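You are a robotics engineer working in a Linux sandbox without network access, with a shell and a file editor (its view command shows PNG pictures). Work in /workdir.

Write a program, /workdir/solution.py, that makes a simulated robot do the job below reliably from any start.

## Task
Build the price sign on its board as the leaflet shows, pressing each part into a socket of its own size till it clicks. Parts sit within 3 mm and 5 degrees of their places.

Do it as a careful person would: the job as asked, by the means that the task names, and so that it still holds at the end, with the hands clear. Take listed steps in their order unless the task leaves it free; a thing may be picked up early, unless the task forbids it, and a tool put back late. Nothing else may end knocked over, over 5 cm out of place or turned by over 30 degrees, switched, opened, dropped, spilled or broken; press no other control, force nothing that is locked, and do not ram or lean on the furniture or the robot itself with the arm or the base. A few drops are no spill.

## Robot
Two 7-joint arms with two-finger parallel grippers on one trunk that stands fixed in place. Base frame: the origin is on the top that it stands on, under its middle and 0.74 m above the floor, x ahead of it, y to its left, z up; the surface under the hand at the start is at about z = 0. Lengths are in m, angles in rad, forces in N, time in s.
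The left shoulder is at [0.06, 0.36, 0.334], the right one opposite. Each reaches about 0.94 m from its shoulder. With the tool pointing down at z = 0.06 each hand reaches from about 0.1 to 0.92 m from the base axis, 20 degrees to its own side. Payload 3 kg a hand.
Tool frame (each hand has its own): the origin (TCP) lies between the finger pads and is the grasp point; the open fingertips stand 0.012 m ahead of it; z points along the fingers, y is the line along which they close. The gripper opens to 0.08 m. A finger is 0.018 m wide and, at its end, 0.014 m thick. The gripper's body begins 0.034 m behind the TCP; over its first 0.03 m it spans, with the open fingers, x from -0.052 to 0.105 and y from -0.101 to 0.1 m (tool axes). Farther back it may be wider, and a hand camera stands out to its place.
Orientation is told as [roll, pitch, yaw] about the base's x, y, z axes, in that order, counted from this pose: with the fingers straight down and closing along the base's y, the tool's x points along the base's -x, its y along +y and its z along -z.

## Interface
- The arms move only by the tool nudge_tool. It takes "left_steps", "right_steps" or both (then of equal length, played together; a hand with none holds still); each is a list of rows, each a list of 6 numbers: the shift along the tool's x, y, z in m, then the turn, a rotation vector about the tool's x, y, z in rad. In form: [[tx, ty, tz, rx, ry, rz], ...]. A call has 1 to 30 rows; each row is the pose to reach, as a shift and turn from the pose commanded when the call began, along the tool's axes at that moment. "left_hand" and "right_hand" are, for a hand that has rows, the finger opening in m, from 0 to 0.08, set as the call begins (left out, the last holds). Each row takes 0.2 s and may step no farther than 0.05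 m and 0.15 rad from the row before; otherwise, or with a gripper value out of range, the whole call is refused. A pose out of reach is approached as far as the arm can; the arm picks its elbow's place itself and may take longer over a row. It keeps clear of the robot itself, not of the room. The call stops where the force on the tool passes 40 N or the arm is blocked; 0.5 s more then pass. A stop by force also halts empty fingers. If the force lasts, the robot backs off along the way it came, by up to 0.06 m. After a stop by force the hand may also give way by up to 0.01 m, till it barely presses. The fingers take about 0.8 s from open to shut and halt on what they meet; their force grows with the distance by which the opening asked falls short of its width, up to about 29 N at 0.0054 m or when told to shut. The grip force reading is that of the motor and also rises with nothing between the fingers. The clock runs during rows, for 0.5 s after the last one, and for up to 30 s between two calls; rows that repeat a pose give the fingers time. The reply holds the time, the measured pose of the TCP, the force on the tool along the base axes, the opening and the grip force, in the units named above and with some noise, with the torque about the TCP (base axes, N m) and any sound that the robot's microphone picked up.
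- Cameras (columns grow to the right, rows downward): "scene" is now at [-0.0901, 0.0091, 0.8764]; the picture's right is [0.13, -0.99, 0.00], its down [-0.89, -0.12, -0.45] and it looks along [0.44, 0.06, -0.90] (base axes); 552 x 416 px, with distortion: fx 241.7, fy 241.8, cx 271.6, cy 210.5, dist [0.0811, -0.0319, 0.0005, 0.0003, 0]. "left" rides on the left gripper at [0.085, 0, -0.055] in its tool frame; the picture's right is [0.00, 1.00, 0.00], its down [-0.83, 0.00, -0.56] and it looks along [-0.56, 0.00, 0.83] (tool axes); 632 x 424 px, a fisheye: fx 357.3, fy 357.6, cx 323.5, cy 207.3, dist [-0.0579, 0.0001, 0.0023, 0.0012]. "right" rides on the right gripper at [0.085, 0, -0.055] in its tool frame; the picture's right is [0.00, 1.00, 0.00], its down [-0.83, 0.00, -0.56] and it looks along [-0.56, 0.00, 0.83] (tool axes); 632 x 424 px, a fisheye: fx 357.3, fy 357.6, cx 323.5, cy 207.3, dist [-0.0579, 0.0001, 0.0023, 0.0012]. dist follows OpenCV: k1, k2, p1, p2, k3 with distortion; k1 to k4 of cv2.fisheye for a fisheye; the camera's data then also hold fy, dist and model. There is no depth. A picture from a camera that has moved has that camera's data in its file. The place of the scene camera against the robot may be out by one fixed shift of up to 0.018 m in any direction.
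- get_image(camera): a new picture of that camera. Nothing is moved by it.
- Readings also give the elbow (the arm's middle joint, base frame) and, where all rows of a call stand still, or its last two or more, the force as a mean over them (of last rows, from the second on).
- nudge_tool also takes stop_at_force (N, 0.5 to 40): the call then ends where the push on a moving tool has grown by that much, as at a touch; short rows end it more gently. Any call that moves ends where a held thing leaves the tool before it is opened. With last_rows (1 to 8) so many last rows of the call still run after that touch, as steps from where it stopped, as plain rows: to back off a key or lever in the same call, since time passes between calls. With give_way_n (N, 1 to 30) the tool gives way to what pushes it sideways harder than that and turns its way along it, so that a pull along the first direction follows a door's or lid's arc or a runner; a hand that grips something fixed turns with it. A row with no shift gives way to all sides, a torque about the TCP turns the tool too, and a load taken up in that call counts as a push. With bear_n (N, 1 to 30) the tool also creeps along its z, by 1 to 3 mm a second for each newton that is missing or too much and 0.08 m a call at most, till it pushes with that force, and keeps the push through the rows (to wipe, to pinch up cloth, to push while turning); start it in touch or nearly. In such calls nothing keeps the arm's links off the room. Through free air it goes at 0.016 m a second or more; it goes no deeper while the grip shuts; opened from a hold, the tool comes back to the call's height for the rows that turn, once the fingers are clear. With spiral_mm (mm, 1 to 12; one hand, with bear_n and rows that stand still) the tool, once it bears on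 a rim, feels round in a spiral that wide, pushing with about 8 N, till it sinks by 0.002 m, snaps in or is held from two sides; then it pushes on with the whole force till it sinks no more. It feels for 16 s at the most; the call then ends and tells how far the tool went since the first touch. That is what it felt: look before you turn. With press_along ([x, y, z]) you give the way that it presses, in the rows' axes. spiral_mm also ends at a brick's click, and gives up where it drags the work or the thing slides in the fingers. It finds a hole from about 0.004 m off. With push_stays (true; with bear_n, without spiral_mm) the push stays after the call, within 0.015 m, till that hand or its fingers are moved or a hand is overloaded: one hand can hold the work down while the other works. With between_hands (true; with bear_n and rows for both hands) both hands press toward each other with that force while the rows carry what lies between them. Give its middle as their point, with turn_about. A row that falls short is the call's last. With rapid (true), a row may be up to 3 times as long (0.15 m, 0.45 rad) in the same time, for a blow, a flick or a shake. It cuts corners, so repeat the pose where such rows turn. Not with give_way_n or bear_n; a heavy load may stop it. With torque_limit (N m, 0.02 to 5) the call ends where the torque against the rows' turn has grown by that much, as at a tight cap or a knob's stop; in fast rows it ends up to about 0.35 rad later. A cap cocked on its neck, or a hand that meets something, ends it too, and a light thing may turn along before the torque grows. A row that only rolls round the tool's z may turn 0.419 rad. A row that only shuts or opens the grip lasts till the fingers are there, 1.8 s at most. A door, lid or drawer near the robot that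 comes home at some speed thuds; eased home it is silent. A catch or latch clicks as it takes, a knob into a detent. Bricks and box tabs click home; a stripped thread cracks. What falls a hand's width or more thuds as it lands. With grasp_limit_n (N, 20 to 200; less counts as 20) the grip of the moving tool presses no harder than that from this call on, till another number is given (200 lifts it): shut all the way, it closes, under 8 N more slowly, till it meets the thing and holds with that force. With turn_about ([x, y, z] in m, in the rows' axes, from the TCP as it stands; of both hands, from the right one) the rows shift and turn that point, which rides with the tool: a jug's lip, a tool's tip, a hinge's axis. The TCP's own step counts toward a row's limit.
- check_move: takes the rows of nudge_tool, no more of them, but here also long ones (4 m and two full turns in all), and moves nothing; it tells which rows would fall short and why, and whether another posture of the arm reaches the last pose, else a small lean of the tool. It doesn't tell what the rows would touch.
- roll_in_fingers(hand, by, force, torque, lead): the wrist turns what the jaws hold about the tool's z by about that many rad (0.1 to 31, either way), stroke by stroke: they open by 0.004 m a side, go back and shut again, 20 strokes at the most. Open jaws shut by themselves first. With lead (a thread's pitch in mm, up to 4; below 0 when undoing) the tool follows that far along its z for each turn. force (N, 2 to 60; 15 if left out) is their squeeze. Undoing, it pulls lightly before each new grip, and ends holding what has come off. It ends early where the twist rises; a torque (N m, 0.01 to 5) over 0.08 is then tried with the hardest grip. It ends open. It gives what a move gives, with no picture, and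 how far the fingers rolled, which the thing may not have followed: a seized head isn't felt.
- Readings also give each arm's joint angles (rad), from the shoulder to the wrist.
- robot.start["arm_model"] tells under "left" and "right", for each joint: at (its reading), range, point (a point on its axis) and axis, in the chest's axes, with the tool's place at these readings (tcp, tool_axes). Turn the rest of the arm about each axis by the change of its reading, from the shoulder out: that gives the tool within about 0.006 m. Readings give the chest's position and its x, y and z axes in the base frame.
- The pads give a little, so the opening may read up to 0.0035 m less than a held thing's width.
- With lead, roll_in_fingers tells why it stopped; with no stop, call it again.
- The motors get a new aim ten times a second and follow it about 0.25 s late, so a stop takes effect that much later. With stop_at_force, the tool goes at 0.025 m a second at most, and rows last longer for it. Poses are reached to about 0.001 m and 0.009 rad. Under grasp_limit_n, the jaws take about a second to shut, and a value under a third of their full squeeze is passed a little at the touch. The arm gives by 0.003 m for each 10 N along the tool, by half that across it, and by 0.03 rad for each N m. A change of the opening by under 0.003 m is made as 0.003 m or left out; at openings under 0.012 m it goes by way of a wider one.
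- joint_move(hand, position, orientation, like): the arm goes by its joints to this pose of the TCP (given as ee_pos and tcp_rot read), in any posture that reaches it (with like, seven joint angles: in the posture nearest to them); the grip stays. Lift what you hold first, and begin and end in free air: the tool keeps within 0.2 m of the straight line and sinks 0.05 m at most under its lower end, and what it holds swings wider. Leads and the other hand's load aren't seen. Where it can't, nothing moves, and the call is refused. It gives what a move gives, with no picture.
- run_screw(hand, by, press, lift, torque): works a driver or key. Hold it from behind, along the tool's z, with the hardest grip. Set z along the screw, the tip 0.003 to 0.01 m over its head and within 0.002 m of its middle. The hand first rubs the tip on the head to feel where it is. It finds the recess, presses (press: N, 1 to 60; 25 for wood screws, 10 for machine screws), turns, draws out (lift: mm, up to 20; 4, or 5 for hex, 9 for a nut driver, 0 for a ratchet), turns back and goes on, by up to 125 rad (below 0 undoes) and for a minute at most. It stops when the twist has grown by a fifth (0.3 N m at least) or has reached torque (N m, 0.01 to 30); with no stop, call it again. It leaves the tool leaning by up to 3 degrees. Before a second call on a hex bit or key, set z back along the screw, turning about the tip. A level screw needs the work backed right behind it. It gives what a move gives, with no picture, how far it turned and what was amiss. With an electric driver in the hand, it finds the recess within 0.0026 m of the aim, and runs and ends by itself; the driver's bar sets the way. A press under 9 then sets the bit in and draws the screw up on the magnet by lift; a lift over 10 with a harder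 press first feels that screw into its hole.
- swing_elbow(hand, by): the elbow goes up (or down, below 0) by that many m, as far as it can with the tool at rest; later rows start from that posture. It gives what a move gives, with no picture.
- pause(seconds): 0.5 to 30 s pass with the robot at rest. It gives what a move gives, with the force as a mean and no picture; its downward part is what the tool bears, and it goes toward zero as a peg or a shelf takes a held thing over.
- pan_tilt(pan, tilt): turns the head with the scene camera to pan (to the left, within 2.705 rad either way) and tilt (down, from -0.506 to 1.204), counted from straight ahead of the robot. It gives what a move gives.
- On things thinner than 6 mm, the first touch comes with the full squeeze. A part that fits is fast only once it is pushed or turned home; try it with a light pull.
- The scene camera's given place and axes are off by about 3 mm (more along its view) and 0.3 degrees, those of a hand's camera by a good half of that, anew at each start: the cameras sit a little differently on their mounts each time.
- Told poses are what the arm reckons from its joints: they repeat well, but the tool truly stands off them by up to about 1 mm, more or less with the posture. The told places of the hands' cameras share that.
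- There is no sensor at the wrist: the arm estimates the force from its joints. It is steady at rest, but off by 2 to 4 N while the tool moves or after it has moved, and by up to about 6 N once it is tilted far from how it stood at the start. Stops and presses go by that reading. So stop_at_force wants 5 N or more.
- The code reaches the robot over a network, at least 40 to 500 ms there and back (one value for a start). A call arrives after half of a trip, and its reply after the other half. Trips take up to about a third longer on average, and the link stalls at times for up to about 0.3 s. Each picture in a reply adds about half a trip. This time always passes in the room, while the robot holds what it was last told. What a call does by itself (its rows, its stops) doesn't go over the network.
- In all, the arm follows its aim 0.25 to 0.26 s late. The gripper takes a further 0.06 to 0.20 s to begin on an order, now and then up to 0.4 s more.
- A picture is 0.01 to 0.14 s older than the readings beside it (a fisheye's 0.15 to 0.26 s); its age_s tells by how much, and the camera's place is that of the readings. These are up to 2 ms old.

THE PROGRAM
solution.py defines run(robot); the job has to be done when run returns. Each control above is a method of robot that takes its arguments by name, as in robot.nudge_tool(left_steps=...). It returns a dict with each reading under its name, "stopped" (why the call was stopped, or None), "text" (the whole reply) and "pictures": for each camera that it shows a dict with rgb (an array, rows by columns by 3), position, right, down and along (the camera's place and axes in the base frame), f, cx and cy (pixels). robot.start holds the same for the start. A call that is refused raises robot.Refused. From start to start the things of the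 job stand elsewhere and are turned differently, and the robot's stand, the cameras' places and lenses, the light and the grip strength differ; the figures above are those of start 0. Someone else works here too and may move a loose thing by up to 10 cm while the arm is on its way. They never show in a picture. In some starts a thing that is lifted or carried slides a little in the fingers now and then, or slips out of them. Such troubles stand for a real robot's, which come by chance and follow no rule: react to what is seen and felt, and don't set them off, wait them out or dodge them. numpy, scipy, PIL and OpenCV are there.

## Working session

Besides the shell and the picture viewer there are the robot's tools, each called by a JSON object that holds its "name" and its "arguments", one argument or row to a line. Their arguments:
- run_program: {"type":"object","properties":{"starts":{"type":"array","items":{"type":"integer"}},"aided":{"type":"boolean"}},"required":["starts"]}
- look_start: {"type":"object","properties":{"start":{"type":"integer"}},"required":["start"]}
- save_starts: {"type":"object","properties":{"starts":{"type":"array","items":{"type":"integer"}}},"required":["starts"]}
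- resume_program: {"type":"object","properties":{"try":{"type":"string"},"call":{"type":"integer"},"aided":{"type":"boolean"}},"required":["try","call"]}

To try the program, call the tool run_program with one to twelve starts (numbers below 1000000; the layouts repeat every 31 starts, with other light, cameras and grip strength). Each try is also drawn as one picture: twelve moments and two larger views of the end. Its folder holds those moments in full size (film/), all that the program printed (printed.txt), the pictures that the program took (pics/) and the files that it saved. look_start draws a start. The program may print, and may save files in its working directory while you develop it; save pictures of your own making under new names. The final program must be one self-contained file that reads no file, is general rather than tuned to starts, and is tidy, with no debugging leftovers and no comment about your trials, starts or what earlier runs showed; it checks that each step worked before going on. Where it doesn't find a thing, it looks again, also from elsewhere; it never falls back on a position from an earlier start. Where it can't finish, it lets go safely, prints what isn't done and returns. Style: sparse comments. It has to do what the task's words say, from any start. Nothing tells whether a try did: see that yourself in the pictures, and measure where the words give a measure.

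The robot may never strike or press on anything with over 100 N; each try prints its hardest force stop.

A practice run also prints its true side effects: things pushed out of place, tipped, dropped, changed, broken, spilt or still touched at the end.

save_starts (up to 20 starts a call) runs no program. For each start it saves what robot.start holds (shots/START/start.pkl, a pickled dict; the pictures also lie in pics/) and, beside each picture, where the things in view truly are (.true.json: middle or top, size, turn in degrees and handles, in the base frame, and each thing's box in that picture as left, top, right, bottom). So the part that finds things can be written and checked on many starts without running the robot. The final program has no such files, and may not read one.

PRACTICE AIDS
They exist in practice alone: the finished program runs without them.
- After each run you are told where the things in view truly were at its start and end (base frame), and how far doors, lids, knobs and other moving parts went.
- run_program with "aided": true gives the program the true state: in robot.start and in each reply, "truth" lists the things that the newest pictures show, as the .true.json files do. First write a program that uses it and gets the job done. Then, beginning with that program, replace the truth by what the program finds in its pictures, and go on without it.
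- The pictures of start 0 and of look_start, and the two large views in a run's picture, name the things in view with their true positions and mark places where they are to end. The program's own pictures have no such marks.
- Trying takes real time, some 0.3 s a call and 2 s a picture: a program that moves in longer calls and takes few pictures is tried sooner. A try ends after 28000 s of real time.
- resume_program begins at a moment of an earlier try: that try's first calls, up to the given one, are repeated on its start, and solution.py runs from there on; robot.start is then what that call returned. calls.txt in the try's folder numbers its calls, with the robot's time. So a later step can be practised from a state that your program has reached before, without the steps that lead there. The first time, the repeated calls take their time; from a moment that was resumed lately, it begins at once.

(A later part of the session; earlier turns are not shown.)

{"name": "run_program", "arguments": {
  "starts": [0,1,2,5,7,8,9,10,11,14,15,16],
  "aided": true
}}

```text
start 0: the program ran to its end; ended at 32 s after 19 calls; force stops 0; side effects: none; picture: runs/019_start0/film.png
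truly, at the start (base frame, m): sign board middle [0.252, 0.032, 0.012], turned -8.0 degrees; short red bar middle [0.265, 0.202, 0.007], turned 155.0 degrees; short red bar middle [0.541, 0.305, 0.007], turned 54.0 degrees; short red bar middle [0.506, 0.19, 0.007], turned -88.0 degrees; long red bar middle [0.456, 0.088, 0.007], turned -140.0 degrees; long red bar middle [0.201, 0.36, 0.007], turned -68.0 degrees; long red bar middle [0.366, -0.126, 0.007], turned 118.0 degrees; long red bar middle [0.315, 0.404, 0.007], turned -20.0 degrees; short green bar middle [0.574, -0.3, 0.006], turned -170.0 degrees; short green bar middle [0.385, -0.24, 0.006], turned 78.0 degrees; short green bar middle [0.326, -0.337, 0.006], turned 44.0 degrees; long green bar middle [0.463, 0.01, 0.006], turned 42.0 degrees; long green bar middle [0.314, -0.24, 0.006], turned 16.0 degrees; long green bar middle [0.218, -0.239, 0.006], turned -70.0 degrees; long green bar middle [0.452, -0.213, 0.006], turned 177.0 degrees; yellow dot middle [0.467, 0.171, 0.007], turned -159.0 degrees
truly, at the end (base frame, m): sign board middle [0.252, 0.032, 0.012], turned -8.0 degrees; short red bar middle [0.265, 0.202, 0.007], turned 155.0 degrees; short red bar middle [0.541, 0.305, 0.007], turned 54.0 degrees; short red bar middle [0.506, 0.19, 0.007], turned -88.0 degrees; long red bar middle [0.456, 0.088, 0.007], turned -140.0 degrees; long red bar middle [0.201, 0.36, 0.007], turned -68.0 degrees; long red bar middle [0.366, -0.126, 0.007], turned 118.0 degrees; long red bar middle [0.315, 0.404, 0.007], turned -20.0 degrees; short green bar middle [0.574, -0.3, 0.006], turned -170.0 degrees; short green bar middle [0.385, -0.24, 0.006], turned 78.0 degrees; short green bar middle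 [0.326, -0.337, 0.006], turned 44.0 degrees; long green bar middle [0.463, 0.01, 0.006], turned 42.0 degrees; long green bar middle [0.314, -0.24, 0.006], turned 16.0 degrees; long green bar middle [0.218, -0.239, 0.006], turned -70.0 degrees; long green bar middle [0.452, -0.213, 0.006], turned 177.0 degrees; yellow dot middle [0.467, 0.171, 0.007], turned -159.0 degrees
Not done: 3 x short red bar, 4 x long red bar, 3 x short green bar, 4 x long green bar, 1 x blue driver, 1 x yellow dot, 2 x visor

start 1: the program ran to its end; ended at 27 s after 19 calls; force stops 0; side effects: none; picture: runs/019_start1/film.png
truly, at the start (base frame, m): sign board middle [0.332, 0.01, 0.012], turned -90.0 degrees; short red bar middle [0.147, -0.024, 0.007], turned 156.0 degrees; short red bar middle [0.545, 0.265, 0.007], turned -82.0 degrees; short red bar middle [0.274, 0.198, 0.007], turned -65.0 degrees; long red bar middle [0.204, 0.31, 0.007], turned -69.0 degrees; long red bar middle [0.096, 0.127, 0.007], turned 79.0 degrees; long red bar middle [0.368, 0.277, 0.007], turned 117.0 degrees; long red bar middle [0.374, 0.431, 0.007], turned 119.0 degrees; short green bar middle [0.304, -0.231, 0.006], turned -62.0 degrees; short green bar middle [0.293, -0.314, 0.006], turned 101.0 degrees; short green bar middle [0.349, -0.42, 0.006], turned -54.0 degrees; long green bar middle [0.184, -0.143, 0.006], turned 152.0 degrees; long green bar middle [0.381, -0.166, 0.006], turned -151.0 degrees; long green bar middle [0.483, -0.09, 0.006], turned -100.0 degrees; long green bar middle [0.173, -0.265, 0.006], turned -151.0 degrees; yellow dot middle [0.454, 0.293, 0.007], turned -22.0 degrees
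truly, at the end (base frame, m): sign board middle [0.332, 0.01, 0.012], turned -90.0 degrees; short red bar middle [0.147, -0.024, 0.007], turned 156.0 degrees; short red bar middle [0.545, 0.265, 0.007], turned -82.0 degrees; short red bar middle [0.274, 0.198, 0.007], turned -65.0 degrees; long red bar middle [0.204, 0.31, 0.007], turned -69.0 degrees; long red bar middle [0.096, 0.127, 0.007], turned 79.0 degrees; long red bar middle [0.368, 0.277, 0.007], turned 117.0 degrees; long red bar middle [0.374, 0.431, 0.007], turned 119.0 degrees; short green bar middle [0.304, -0.231, 0.006], turned -62.0 degrees; short green bar middle [0.293, -0.314, 0.006], turned 101.0 degrees; short green bar middle [0.349, -0.42, 0.006], turned -54.0 degrees; long green bar middle [0.184, -0.143, 0.006], turned 152.0 degrees; long green bar middle [0.381, -0.166, 0.006], turned -151.0 degrees; long green bar middle [0.483, -0.09, 0.006], turned -100.0 degrees; long green bar middle [0.173, -0.265, 0.006], turned -151.0 degrees; yellow dot middle [0.454, 0.293, 0.007], turned -22.0 degrees
Not done: 3 x short red bar, 4 x long red bar, 3 x short green bar, 4 x long green bar, 1 x blue driver, 1 x yellow dot, 2 x visor

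start 2: the program ran to its end; ended at 31 s after 20 calls; force stops 0; side effects: none; picture: runs/019_start2/film.png
truly, at the start (base frame, m): sign board middle [0.31, 0.11, 0.012], turned -90.0 degrees; short red bar middle [0.515, 0.36, 0.007], turned -47.0 degrees; short red bar middle [0.403, 0.447, 0.007], turned -95.0 degrees; short red bar middle [0.487, 0.134, 0.007], turned -165.0 degrees; long red bar middle [0.368, 0.335, 0.007], turned 173.0 degrees; long red bar middle [0.159, 0.256, 0.007], turned 82.0 degrees; long red bar middle [0.342, 0.499, 0.007], turned -157.0 degrees; long red bar middle [0.287, 0.324, 0.007], turned 43.0 degrees; short green bar middle [0.388, -0.09, 0.006], turned -156.0 degrees; short green bar middle [0.489, -0.194, 0.006], turned 95.0 degrees; short green bar middle [0.157, 0.114, 0.006], turned 66.0 degrees; long green bar middle [0.168, -0.141, 0.006], turned 26.0 degrees; long green bar middle [0.188, -0.217, 0.006], turned 161.0 degrees; long green bar middle [0.221, -0.08, 0.006], turned 88.0 degrees; long green bar middle [0.145, 0.046, 0.006], turned 85.0 degrees; yellow dot middle [0.5, 0.234, 0.007], turned -136.0 degrees
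truly, at the end (base frame, m): sign board middle [0.31, 0.11, 0.012], turned -90.0 degrees; short red bar middle [0.515, 0.36, 0.007], turned -47.0 degrees; short red bar middle [0.403, 0.447, 0.007], turned -95.0 degrees; short red bar middle [0.487, 0.134, 0.007], turned -165.0 degrees; long red bar middle [0.368, 0.335, 0.007], turned 173.0 degrees; long red bar middle [0.159, 0.256, 0.007], turned 82.0 degrees; long red bar middle [0.342, 0.499, 0.007], turned -157.0 degrees; long red bar middle [0.287, 0.324, 0.007], turned 43.0 degrees; short green bar middle [0.388, -0.09, 0.006], turned -156.0 degrees; short green bar middle [0.489, -0.194, 0.006], turned 95.0 degrees; short green bar middle [0.157, 0.114, 0.006], turned 66.0 degrees; long green bar middle [0.168, -0.141, 0.006], turned 26.0 degrees; long green bar middle [0.188, -0.217, 0.006], turned 161.0 degrees; long green bar middle [0.221, -0.08, 0.006], turned 88.0 degrees; long green bar middle [0.145, 0.046, 0.006], turned 85.0 degrees; yellow dot middle [0.5, 0.234, 0.007], turned -136.0 degrees
Not done: 3 x short red bar, 4 x long red bar, 3 x short green bar, 4 x long green bar, 1 x blue driver, 1 x yellow dot, 2 x visor

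start 5: the program ran to its end; ended at 33 s after 19 calls; force stops 0; side effects: none; picture: runs/019_start5/film.png
truly, at the start (base frame, m): sign board middle [0.325, 0.0, 0.012], turned -90.0 degrees; short red bar middle [0.239, 0.321, 0.007], turned -7.0 degrees; short red bar middle [0.338, 0.389, 0.007], turned 4.0 degrees; short red bar middle [0.27, 0.278, 0.007], turned -5.0 degrees; long red bar middle [0.142, -0.051, 0.007], turned -121.0 degrees; long red bar middle [0.135, 0.044, 0.007], turned 84.0 degrees; long red bar middle [0.38, 0.165, 0.007], turned 122.0 degrees; long red bar middle [0.144, 0.18, 0.007], turned 148.0 degrees; short green bar middle [0.18, -0.128, 0.006], turned 26.0 degrees; short green bar middle [0.488, -0.067, 0.006], turned -157.0 degrees; long green bar middle [0.354, -0.305, 0.006], turned -27.0 degrees; long green bar middle [0.144, -0.199, 0.006], turned 127.0 degrees; long green bar middle [0.357, -0.233, 0.006], turned -22.0 degrees; long green bar middle [0.295, -0.304, 0.006], turned -169.0 degrees; yellow dot middle [0.343, 0.227, 0.007], turned -47.0 degrees; blue driver middle [0.539, -0.319, 0.01], turned 1.0 degrees
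truly, at the end (base frame, m): sign board middle [0.325, 0.0, 0.012], turned -90.0 degrees; short red bar middle [0.239, 0.321, 0.007], turned -7.0 degrees; short red bar middle [0.338, 0.389, 0.007], turned 4.0 degrees; short red bar middle [0.27, 0.278, 0.007], turned -5.0 degrees; long red bar middle [0.142, -0.051, 0.007], turned -121.0 degrees; long red bar middle [0.135, 0.044, 0.007], turned 84.0 degrees; long red bar middle [0.38, 0.165, 0.007], turned 122.0 degrees; long red bar middle [0.144, 0.18, 0.007], turned 148.0 degrees; short green bar middle [0.18, -0.128, 0.006], turned 26.0 degrees; short green bar middle [0.146, -0.435, 0.006], turned -147.0 degrees; short green bar middle [0.488, -0.067, 0.006], turned -157.0 degrees; long green bar middle [0.354, -0.305, 0.006], turned -27.0 degrees; long green bar middle [0.144, -0.199, 0.006], turned 127.0 degrees; long green bar middle [0.357, -0.233, 0.006], turned -22.0 degrees; long green bar middle [0.295, -0.304, 0.006], turned -169.0 degrees; yellow dot middle [0.343, 0.227, 0.007], turned -47.0 degrees
Not done: 3 x short red bar, 4 x long red bar, 3 x short green bar, 4 x long green bar, 1 x blue driver, 1 x yellow dot, 2 x visor

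start 7: the program ran to its end; ended at 28 s after 19 calls; force stops 0; side effects: none; picture: runs/019_start7/film.png
truly, at the start (base frame, m): sign board middle [0.316, -0.11, 0.012], turned -87.0 degrees; short red bar middle [0.459, -0.062, 0.007], turned -97.0 degrees; short red bar middle [0.351, 0.14, 0.007], turned -95.0 degrees; short red bar middle [0.288, 0.069, 0.007], turned 127.0 degrees; long red bar middle [0.403, 0.314, 0.007], turned 114.0 degrees; long red bar middle [0.225, 0.192, 0.007], turned 93.0 degrees; long red bar middle [0.496, 0.081, 0.007], turned -155.0 degrees; long red bar middle [0.102, 0.02, 0.007], turned 112.0 degrees; short green bar middle [0.462, -0.457, 0.006], turned -4.0 degrees; short green bar middle [0.449, -0.341, 0.006], turned -159.0 degrees; short green bar middle [0.29, -0.302, 0.006], turned 87.0 degrees; long green bar middle [0.359, -0.468, 0.006], turned -80.0 degrees; long green bar middle [0.299, -0.396, 0.006], turned -151.0 degrees; long green bar middle [0.14, -0.44, 0.006], turned -65.0 degrees; long green bar middle [0.063, -0.221, 0.006], turned -50.0 degrees; yellow dot middle [0.286, 0.146, 0.007], turned -153.0 degrees
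truly, at the end (base frame, m): sign board middle [0.316, -0.11, 0.012], turned -87.0 degrees; short red bar middle [0.459, -0.062, 0.007], turned -97.0 degrees; short red bar middle [0.351, 0.14, 0.007], turned -95.0 degrees; short red bar middle [0.288, 0.069, 0.007], turned 127.0 degrees; long red bar middle [0.403, 0.314, 0.007], turned 114.0 degrees; long red bar middle [0.225, 0.192, 0.007], turned 93.0 degrees; long red bar middle [0.496, 0.081, 0.007], turned -155.0 degrees; long red bar middle [0.102, 0.02, 0.007], turned 112.0 degrees; short green bar middle [0.462, -0.457, 0.006], turned -4.0 degrees; short green bar middle [0.449, -0.341, 0.006], turned -159.0 degrees; short green bar middle [0.29, -0.302, 0.006], turned 87.0 degrees; long green bar middle [0.359, -0.468, 0.006], turned -80.0 degrees; long green bar middle [0.299, -0.396, 0.006], turned -151.0 degrees; long green bar middle [0.14, -0.44, 0.006], turned -65.0 degrees; long green bar middle [0.063, -0.221, 0.006], turned -50.0 degrees; yellow dot middle [0.286, 0.146, 0.007], turned -153.0 degrees
Not done: 3 x short red bar, 4 x long red bar, 3 x short green bar, 4 x long green bar, 1 x blue driver, 1 x yellow dot, 2 x visor

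start 8: the program ran to its end; ended at 27 s after 19 calls; force stops 0; side effects: none; picture: runs/019_start8/film.png
truly, at the start (base frame, m): sign board middle [0.325, 0.0, 0.012], turned -90.0 degrees; short red bar middle [0.183, 0.112, 0.007], turned 125.0 degrees; short red bar middle [0.319, 0.365, 0.007], turned 107.0 degrees; short red bar middle [0.249, 0.242, 0.007], turned 122.0 degrees; long red bar middle [0.1, 0.169, 0.007], turned 47.0 degrees; long red bar middle [0.472, 0.089, 0.007], turned -65.0 degrees; long red bar middle [0.327, 0.292, 0.007], turned 37.0 degrees; long red bar middle [0.545, 0.292, 0.007], turned 162.0 degrees; short green bar middle [0.109, -0.158, 0.006], turned 146.0 degrees; short green bar middle [0.492, -0.187, 0.006], turned -93.0 degrees; short green bar middle [0.304, -0.177, 0.006], turned -51.0 degrees; long green bar middle [0.297, -0.28, 0.006], turned -15.0 degrees; long green bar middle [0.341, -0.268, 0.006], turned -173.0 degrees; long green bar middle [0.43, -0.302, 0.006], turned -7.0 degrees; long green bar middle [0.392, -0.23, 0.006], turned -169.0 degrees; yellow dot middle [0.364, 0.391, 0.007], turned -65.0 degrees
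truly, at the end (base frame, m): sign board middle [0.325, 0.0, 0.012], turned -90.0 degrees; short red bar middle [0.183, 0.112, 0.007], turned 125.0 degrees; short red bar middle [0.319, 0.365, 0.007], turned 107.0 degrees; short red bar middle [0.249, 0.242, 0.007], turned 122.0 degrees; long red bar middle [0.1, 0.169, 0.007], turned 47.0 degrees; long red bar middle [0.472, 0.089, 0.007], turned -65.0 degrees; long red bar middle [0.327, 0.292, 0.007], turned 37.0 degrees; long red bar middle [0.545, 0.292, 0.007], turned 162.0 degrees; short green bar middle [0.109, -0.158, 0.006], turned 146.0 degrees; short green bar middle [0.492, -0.187, 0.006], turned -93.0 degrees; short green bar middle [0.304, -0.177, 0.006], turned -51.0 degrees; long green bar middle [0.297, -0.28, 0.006], turned -15.0 degrees; long green bar middle [0.341, -0.268, 0.006], turned -173.0 degrees; long green bar middle [0.43, -0.302, 0.006], turned -7.0 degrees; long green bar middle [0.392, -0.23, 0.006], turned -169.0 degrees; blue driver middle [0.478, 0.026, 0.01], turned -109.0 degrees
Not done: 3 x short red bar, 4 x long red bar, 3 x short green bar, 4 x long green bar, 1 x blue driver, 1 x yellow dot, 2 x visor

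start 9: the program ran to its end; ended at 31 s after 19 calls; force stops 0; side effects: none; picture: runs/019_start9/film.png
truly, at the start (base frame, m): sign board middle [0.21, 0.135, 0.012], turned -76.0 degrees; short red bar middle [0.33, 0.334, 0.007], turned 71.0 degrees; short red bar middle [0.256, 0.368, 0.007], turned 62.0 degrees; short red bar middle [0.344, 0.532, 0.007], turned -142.0 degrees; long red bar middle [0.472, 0.143, 0.007], turned -91.0 degrees; long red bar middle [0.405, 0.406, 0.007], turned 101.0 degrees; long red bar middle [0.365, 0.172, 0.007], turned -173.0 degrees; long red bar middle [0.261, 0.479, 0.007], turned 99.0 degrees; short green bar middle [0.273, -0.084, 0.006], turned -163.0 degrees; short green bar middle [0.39, -0.006, 0.006], turned 69.0 degrees; short green bar middle [0.403, -0.266, 0.006], turned -69.0 degrees; long green bar middle [0.36, -0.193, 0.006], turned -21.0 degrees; long green bar middle [0.558, -0.208, 0.006], turned -26.0 degrees; long green bar middle [0.446, 0.071, 0.006], turned -69.0 degrees; long green bar middle [0.208, -0.248, 0.006], turned -85.0 degrees; yellow dot middle [0.432, 0.484, 0.007], turned -118.0 degrees
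truly, at the end (base frame, m): sign board middle [0.21, 0.135, 0.012], turned -76.0 degrees; short red bar middle [0.33, 0.334, 0.007], turned 71.0 degrees; short red bar middle [0.256, 0.368, 0.007], turned 62.0 degrees; short red bar middle [0.344, 0.532, 0.007], turned -142.0 degrees; long red bar middle [0.472, 0.143, 0.007], turned -91.0 degrees; long red bar middle [0.405, 0.406, 0.007], turned 101.0 degrees; long red bar middle [0.365, 0.172, 0.007], turned -173.0 degrees; long red bar middle [0.261, 0.479, 0.007], turned 99.0 degrees; short green bar middle [0.273, -0.084, 0.006], turned -163.0 degrees; short green bar middle [0.39, -0.006, 0.006], turned 69.0 degrees; short green bar middle [0.403, -0.266, 0.006], turned -69.0 degrees; long green bar middle [0.36, -0.193, 0.006], turned -21.0 degrees; long green bar middle [0.558, -0.208, 0.006], turned -26.0 degrees; long green bar middle [0.446, 0.071, 0.006], turned -69.0 degrees; long green bar middle [0.208, -0.248, 0.006], turned -85.0 degrees; yellow dot middle [0.432, 0.484, 0.007], turned -118.0 degrees
Not done: 3 x short red bar, 4 x long red bar, 3 x short green bar, 4 x long green bar, 1 x blue driver, 1 x yellow dot, 2 x visor

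start 10: the program ran to its end; ended at 37 s after 20 calls; force stops 0; side effects: none; picture: runs/019_start10/film.png
truly, at the start (base frame, m): sign board middle [0.325, 0.2, 0.012], turned -90.0 degrees; short red bar middle [0.267, 0.438, 0.007], turned 40.0 degrees; short red bar middle [0.204, 0.373, 0.007], turned -152.0 degrees; short red bar middle [0.229, 0.502, 0.007], turned -137.0 degrees; long red bar middle [0.474, 0.151, 0.007], turned 64.0 degrees; long red bar middle [0.397, 0.512, 0.007], turned 166.0 degrees; long red bar middle [0.473, 0.5, 0.007], turned 36.0 degrees; long red bar middle [0.467, 0.264, 0.007], turned 150.0 degrees; short green bar middle [0.382, -0.095, 0.006], turned 168.0 degrees; short green bar middle [0.384, 0.027, 0.006], turned 76.0 degrees; short green bar middle [0.094, 0.127, 0.006], turned -57.0 degrees; long green bar middle [0.464, 0.072, 0.006], turned 148.0 degrees; long green bar middle [0.23, -0.079, 0.006], turned -102.0 degrees; long green bar middle [0.177, 0.149, 0.006], turned 149.0 degrees; long green bar middle [0.51, -0.214, 0.006], turned 151.0 degrees; yellow dot middle [0.346, 0.476, 0.007], turned -120.0 degrees
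truly, at the end (base frame, m): sign board middle [0.325, 0.2, 0.012], turned -90.0 degrees; short red bar middle [0.267, 0.438, 0.007], turned 40.0 degrees; short red bar middle [0.204, 0.373, 0.007], turned -152.0 degrees; short red bar middle [0.229, 0.502, 0.007], turned -137.0 degrees; long red bar middle [0.474, 0.151, 0.007], turned 64.0 degrees; long red bar middle [0.397, 0.512, 0.007], turned 166.0 degrees; long red bar middle [0.473, 0.5, 0.007], turned 36.0 degrees; long red bar middle [0.467, 0.264, 0.007], turned 150.0 degrees; short green bar middle [0.382, -0.095, 0.006], turned 168.0 degrees; short green bar middle [0.384, 0.027, 0.006], turned 76.0 degrees; short green bar middle [0.094, 0.127, 0.006], turned -57.0 degrees; long green bar middle [0.464, 0.072, 0.006], turned 148.0 degrees; long green bar middle [0.23, -0.079, 0.006], turned -102.0 degrees; long green bar middle [0.177, 0.149, 0.006], turned 149.0 degrees; long green bar middle [0.51, -0.214, 0.006], turned 151.0 degrees; yellow dot middle [0.346, 0.476, 0.007], turned -120.0 degrees
Not done: 3 x short red bar, 4 x long red bar, 3 x short green bar, 4 x long green bar, 1 x blue driver, 1 x yellow dot, 2 x visor

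start 11: the program ran to its end; ended at 31 s after 20 calls; force stops 0; side effects: none; picture: runs/019_start11/film.png
truly, at the start (base frame, m): sign board middle [0.322, 0.408, 0.012], turned -89.0 degrees; short red bar middle [0.174, 0.313, 0.007], turned -47.0 degrees; short red bar middle [0.438, 0.75, 0.007], turned -17.0 degrees; short red bar middle [0.469, 0.417, 0.007], turned 165.0 degrees; long red bar middle [0.199, 0.638, 0.007], turned 130.0 degrees; long red bar middle [0.323, 0.727, 0.007], turned 135.0 degrees; long red bar middle [0.311, 0.592, 0.007], turned -55.0 degrees; short green bar middle [0.25, 0.052, 0.006], turned -11.0 degrees; short green bar middle [0.269, 0.115, 0.006], turned 12.0 degrees; short green bar middle [0.375, 0.195, 0.006], turned 88.0 degrees; long green bar middle [0.187, 0.2, 0.006], turned -140.0 degrees; long green bar middle [0.355, 0.069, 0.006], turned 172.0 degrees; long green bar middle [0.438, 0.196, 0.006], turned 94.0 degrees; long green bar middle [0.503, 0.094, 0.006], turned -163.0 degrees; yellow dot middle [0.232, 0.571, 0.007], turned -1.0 degrees; blue driver middle [0.314, 0.235, 0.01], turned -179.0 degrees
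truly, at the end (base frame, m): sign board middle [0.322, 0.408, 0.012], turned -89.0 degrees; short red bar middle [0.174, 0.313, 0.007], turned -47.0 degrees; short red bar middle [0.438, 0.75, 0.007], turned -17.0 degrees; short red bar middle [0.469, 0.417, 0.007], turned 165.0 degrees; long red bar middle [0.199, 0.638, 0.007], turned 130.0 degrees; long red bar middle [0.323, 0.727, 0.007], turned 135.0 degrees; long red bar middle [0.126, 0.738, 0.007], turned -41.0 degrees; long red bar middle [0.311, 0.592, 0.007], turned -55.0 degrees; short green bar middle [0.25, 0.052, 0.006], turned -11.0 degrees; short green bar middle [0.269, 0.115, 0.006], turned 12.0 degrees; short green bar middle [0.375, 0.195, 0.006], turned 88.0 degrees; long green bar middle [0.187, 0.2, 0.006], turned -140.0 degrees; long green bar middle [0.355, 0.069, 0.006], turned 172.0 degrees; long green bar middle [0.438, 0.196, 0.006], turned 94.0 degrees; long green bar middle [0.503, 0.094, 0.006], turned -163.0 degrees; yellow dot middle [0.232, 0.571, 0.007], turned -1.0 degrees
Not done: 3 x short red bar, 4 x long red bar, 3 x short green bar, 4 x long green bar, 1 x blue driver, 1 x yellow dot, 2 x visor

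start 14: the program ran to its end; ended at 24 s after 19 calls; force stops 0; side effects: none; picture: runs/019_start14/film.png
truly, at the start (base frame, m): sign board middle [0.255, -0.011, 0.012], turned -93.0 degrees; short red bar middle [0.108, 0.222, 0.007], turned -75.0 degrees; short red bar middle [0.113, 0.144, 0.007], turned -91.0 degrees; short red bar middle [0.214, 0.177, 0.007], turned -134.0 degrees; long red bar middle [0.378, 0.322, 0.007], turned -42.0 degrees; long red bar middle [0.458, 0.29, 0.007], turned -78.0 degrees; long red bar middle [0.459, 0.034, 0.007], turned -133.0 degrees; long red bar middle [0.377, 0.234, 0.007], turned 8.0 degrees; short green bar middle [0.537, -0.227, 0.006], turned 56.0 degrees; short green bar middle [0.27, -0.404, 0.006], turned 110.0 degrees; short green bar middle [0.482, -0.2, 0.006], turned -86.0 degrees; long green bar middle [0.466, -0.143, 0.006], turned 91.0 degrees; long green bar middle [0.386, -0.286, 0.006], turned -36.0 degrees; long green bar middle [0.527, -0.362, 0.006], turned 69.0 degrees; long green bar middle [0.344, -0.212, 0.006], turned -163.0 degrees; yellow dot middle [0.452, -0.022, 0.007], turned -147.0 degrees
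truly, at the end (base frame, m): sign board middle [0.255, -0.011, 0.012], turned -93.0 degrees; short red bar middle [0.108, 0.222, 0.007], turned -75.0 degrees; short red bar middle [0.113, 0.144, 0.007], turned -91.0 degrees; short red bar middle [0.214, 0.177, 0.007], turned -134.0 degrees; long red bar middle [0.378, 0.322, 0.007], turned -42.0 degrees; long red bar middle [0.458, 0.29, 0.007], turned -78.0 degrees; long red bar middle [0.459, 0.034, 0.007], turned -133.0 degrees; long red bar middle [0.377, 0.234, 0.007], turned 8.0 degrees; short green bar middle [0.537, -0.227, 0.006], turned 56.0 degrees; short green bar middle [0.27, -0.404, 0.006], turned 110.0 degrees; short green bar middle [0.482, -0.2, 0.006], turned -86.0 degrees; long green bar middle [0.466, -0.143, 0.006], turned 91.0 degrees; long green bar middle [0.386, -0.286, 0.006], turned -36.0 degrees; long green bar middle [0.527, -0.362, 0.006], turned 69.0 degrees; long green bar middle [0.344, -0.212, 0.006], turned -163.0 degrees; yellow dot middle [0.452, -0.022, 0.007], turned -147.0 degrees
Not done: 3 x short red bar, 4 x long red bar, 3 x short green bar, 4 x long green bar, 1 x blue driver, 1 x yellow dot, 2 x visor

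start 15: the program ran to its end; ended at 28 s after 19 calls; force stops 0; side effects: none; picture: runs/019_start15/film.png
truly, at the start (base frame, m): sign board middle [0.325, 0.1, 0.012], turned -90.0 degrees; short red bar middle [0.389, 0.301, 0.007], turned 85.0 degrees; short red bar middle [0.163, 0.208, 0.007], turned -143.0 degrees; short red bar middle [0.405, 0.385, 0.007], turned 19.0 degrees; long red bar middle [0.569, 0.369, 0.007], turned -60.0 degrees; long red bar middle [0.28, 0.368, 0.007], turned -68.0 degrees; long red bar middle [0.377, 0.469, 0.007], turned 56.0 degrees; long red bar middle [0.477, 0.111, 0.007], turned 43.0 degrees; short green bar middle [0.118, -0.246, 0.006], turned -101.0 degrees; short green bar middle [0.096, 0.066, 0.006], turned 4.0 degrees; short green bar middle [0.384, -0.261, 0.006], turned 147.0 degrees; long green bar middle [0.36, -0.21, 0.006], turned 70.0 degrees; long green bar middle [0.514, -0.19, 0.006], turned 172.0 degrees; long green bar middle [0.172, -0.106, 0.006], turned -20.0 degrees; long green bar middle [0.286, -0.147, 0.006], turned 45.0 degrees; yellow dot middle [0.24, 0.274, 0.007], turned 92.0 degrees
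truly, at the end (base frame, m): sign board middle [0.325, 0.1, 0.012], turned -90.0 degrees; short red bar middle [0.389, 0.301, 0.007], turned 85.0 degrees; short red bar middle [0.163, 0.208, 0.007], turned -143.0 degrees; short red bar middle [0.405, 0.385, 0.007], turned 19.0 degrees; long red bar middle [0.569, 0.369, 0.007], turned -60.0 degrees; long red bar middle [0.28, 0.368, 0.007], turned -68.0 degrees; long red bar middle [0.377, 0.469, 0.007], turned 56.0 degrees; long red bar middle [0.477, 0.111, 0.007], turned 43.0 degrees; short green bar middle [0.118, -0.246, 0.006], turned -101.0 degrees; short green bar middle [0.096, 0.066, 0.006], turned 4.0 degrees; short green bar middle [0.384, -0.261, 0.006], turned 147.0 degrees; long green bar middle [0.36, -0.21, 0.006], turned 70.0 degrees; long green bar middle [0.514, -0.19, 0.006], turned 172.0 degrees; long green bar middle [0.172, -0.106, 0.006], turned -20.0 degrees; long green bar middle [0.286, -0.147, 0.006], turned 45.0 degrees; yellow dot middle [0.24, 0.274, 0.007], turned 92.0 degrees
Not done: 3 x short red bar, 4 x long red bar, 3 x short green bar, 4 x long green bar, 1 x blue driver, 1 x yellow dot, 2 x visor

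start 16: the program ran to its end; ended at 28 s after 18 calls; force stops 0; side effects: none; picture: runs/019_start16/film.png
truly, at the start (base frame, m): sign board middle [0.325, 0.15, 0.012], turned -90.0 degrees; short red bar middle [0.407, 0.55, 0.007], turned 95.0 degrees; short red bar middle [0.291, 0.419, 0.007], turned 180.0 degrees; short red bar middle [0.227, 0.521, 0.007], turned 173.0 degrees; long red bar middle [0.346, 0.532, 0.007], turned 130.0 degrees; long red bar middle [0.4, 0.354, 0.007], turned -40.0 degrees; long red bar middle [0.219, 0.418, 0.007], turned 56.0 degrees; long red bar middle [0.47, 0.321, 0.007], turned -21.0 degrees; short green bar middle [0.427, -0.289, 0.006], turned -161.0 degrees; short green bar middle [0.365, -0.071, 0.006], turned 157.0 degrees; short green bar middle [0.464, -0.007, 0.006], turned -21.0 degrees; long green bar middle [0.165, 0.085, 0.006], turned 35.0 degrees; long green bar middle [0.454, -0.116, 0.006], turned 150.0 degrees; long green bar middle [0.225, -0.043, 0.006], turned 0.0 degrees; long green bar middle [0.495, -0.199, 0.006], turned 111.0 degrees; yellow dot middle [0.43, 0.423, 0.007], turned 32.0 degrees
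truly, at the end (base frame, m): sign board middle [0.325, 0.15, 0.012], turned -90.0 degrees; short red bar middle [0.407, 0.55, 0.007], turned 95.0 degrees; short red bar middle [0.291, 0.419, 0.007], turned 180.0 degrees; short red bar middle [0.227, 0.521, 0.007], turned 173.0 degrees; long red bar middle [0.346, 0.532, 0.007], turned 130.0 degrees; long red bar middle [0.4, 0.354, 0.007], turned -40.0 degrees; long red bar middle [0.219, 0.418, 0.007], turned 56.0 degrees; long red bar middle [0.47, 0.321, 0.007], turned -21.0 degrees; short green bar middle [0.427, -0.289, 0.006], turned -161.0 degrees; short green bar middle [0.365, -0.071, 0.006], turned 157.0 degrees; short green bar middle [0.464, -0.007, 0.006], turned -21.0 degrees; long green bar middle [0.165, 0.085, 0.006], turned 35.0 degrees; long green bar middle [0.454, -0.116, 0.006], turned 150.0 degrees; long green bar middle [0.225, -0.043, 0.006], turned 0.0 degrees; long green bar middle [0.495, -0.199, 0.006], turned 111.0 degrees; yellow dot middle [0.43, 0.423, 0.007], turned 32.0 degrees
Not done: 3 x short red bar, 4 x long red bar, 3 x short green bar, 4 x long green bar, 1 x blue driver, 1 x yellow dot, 2 x visor
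```

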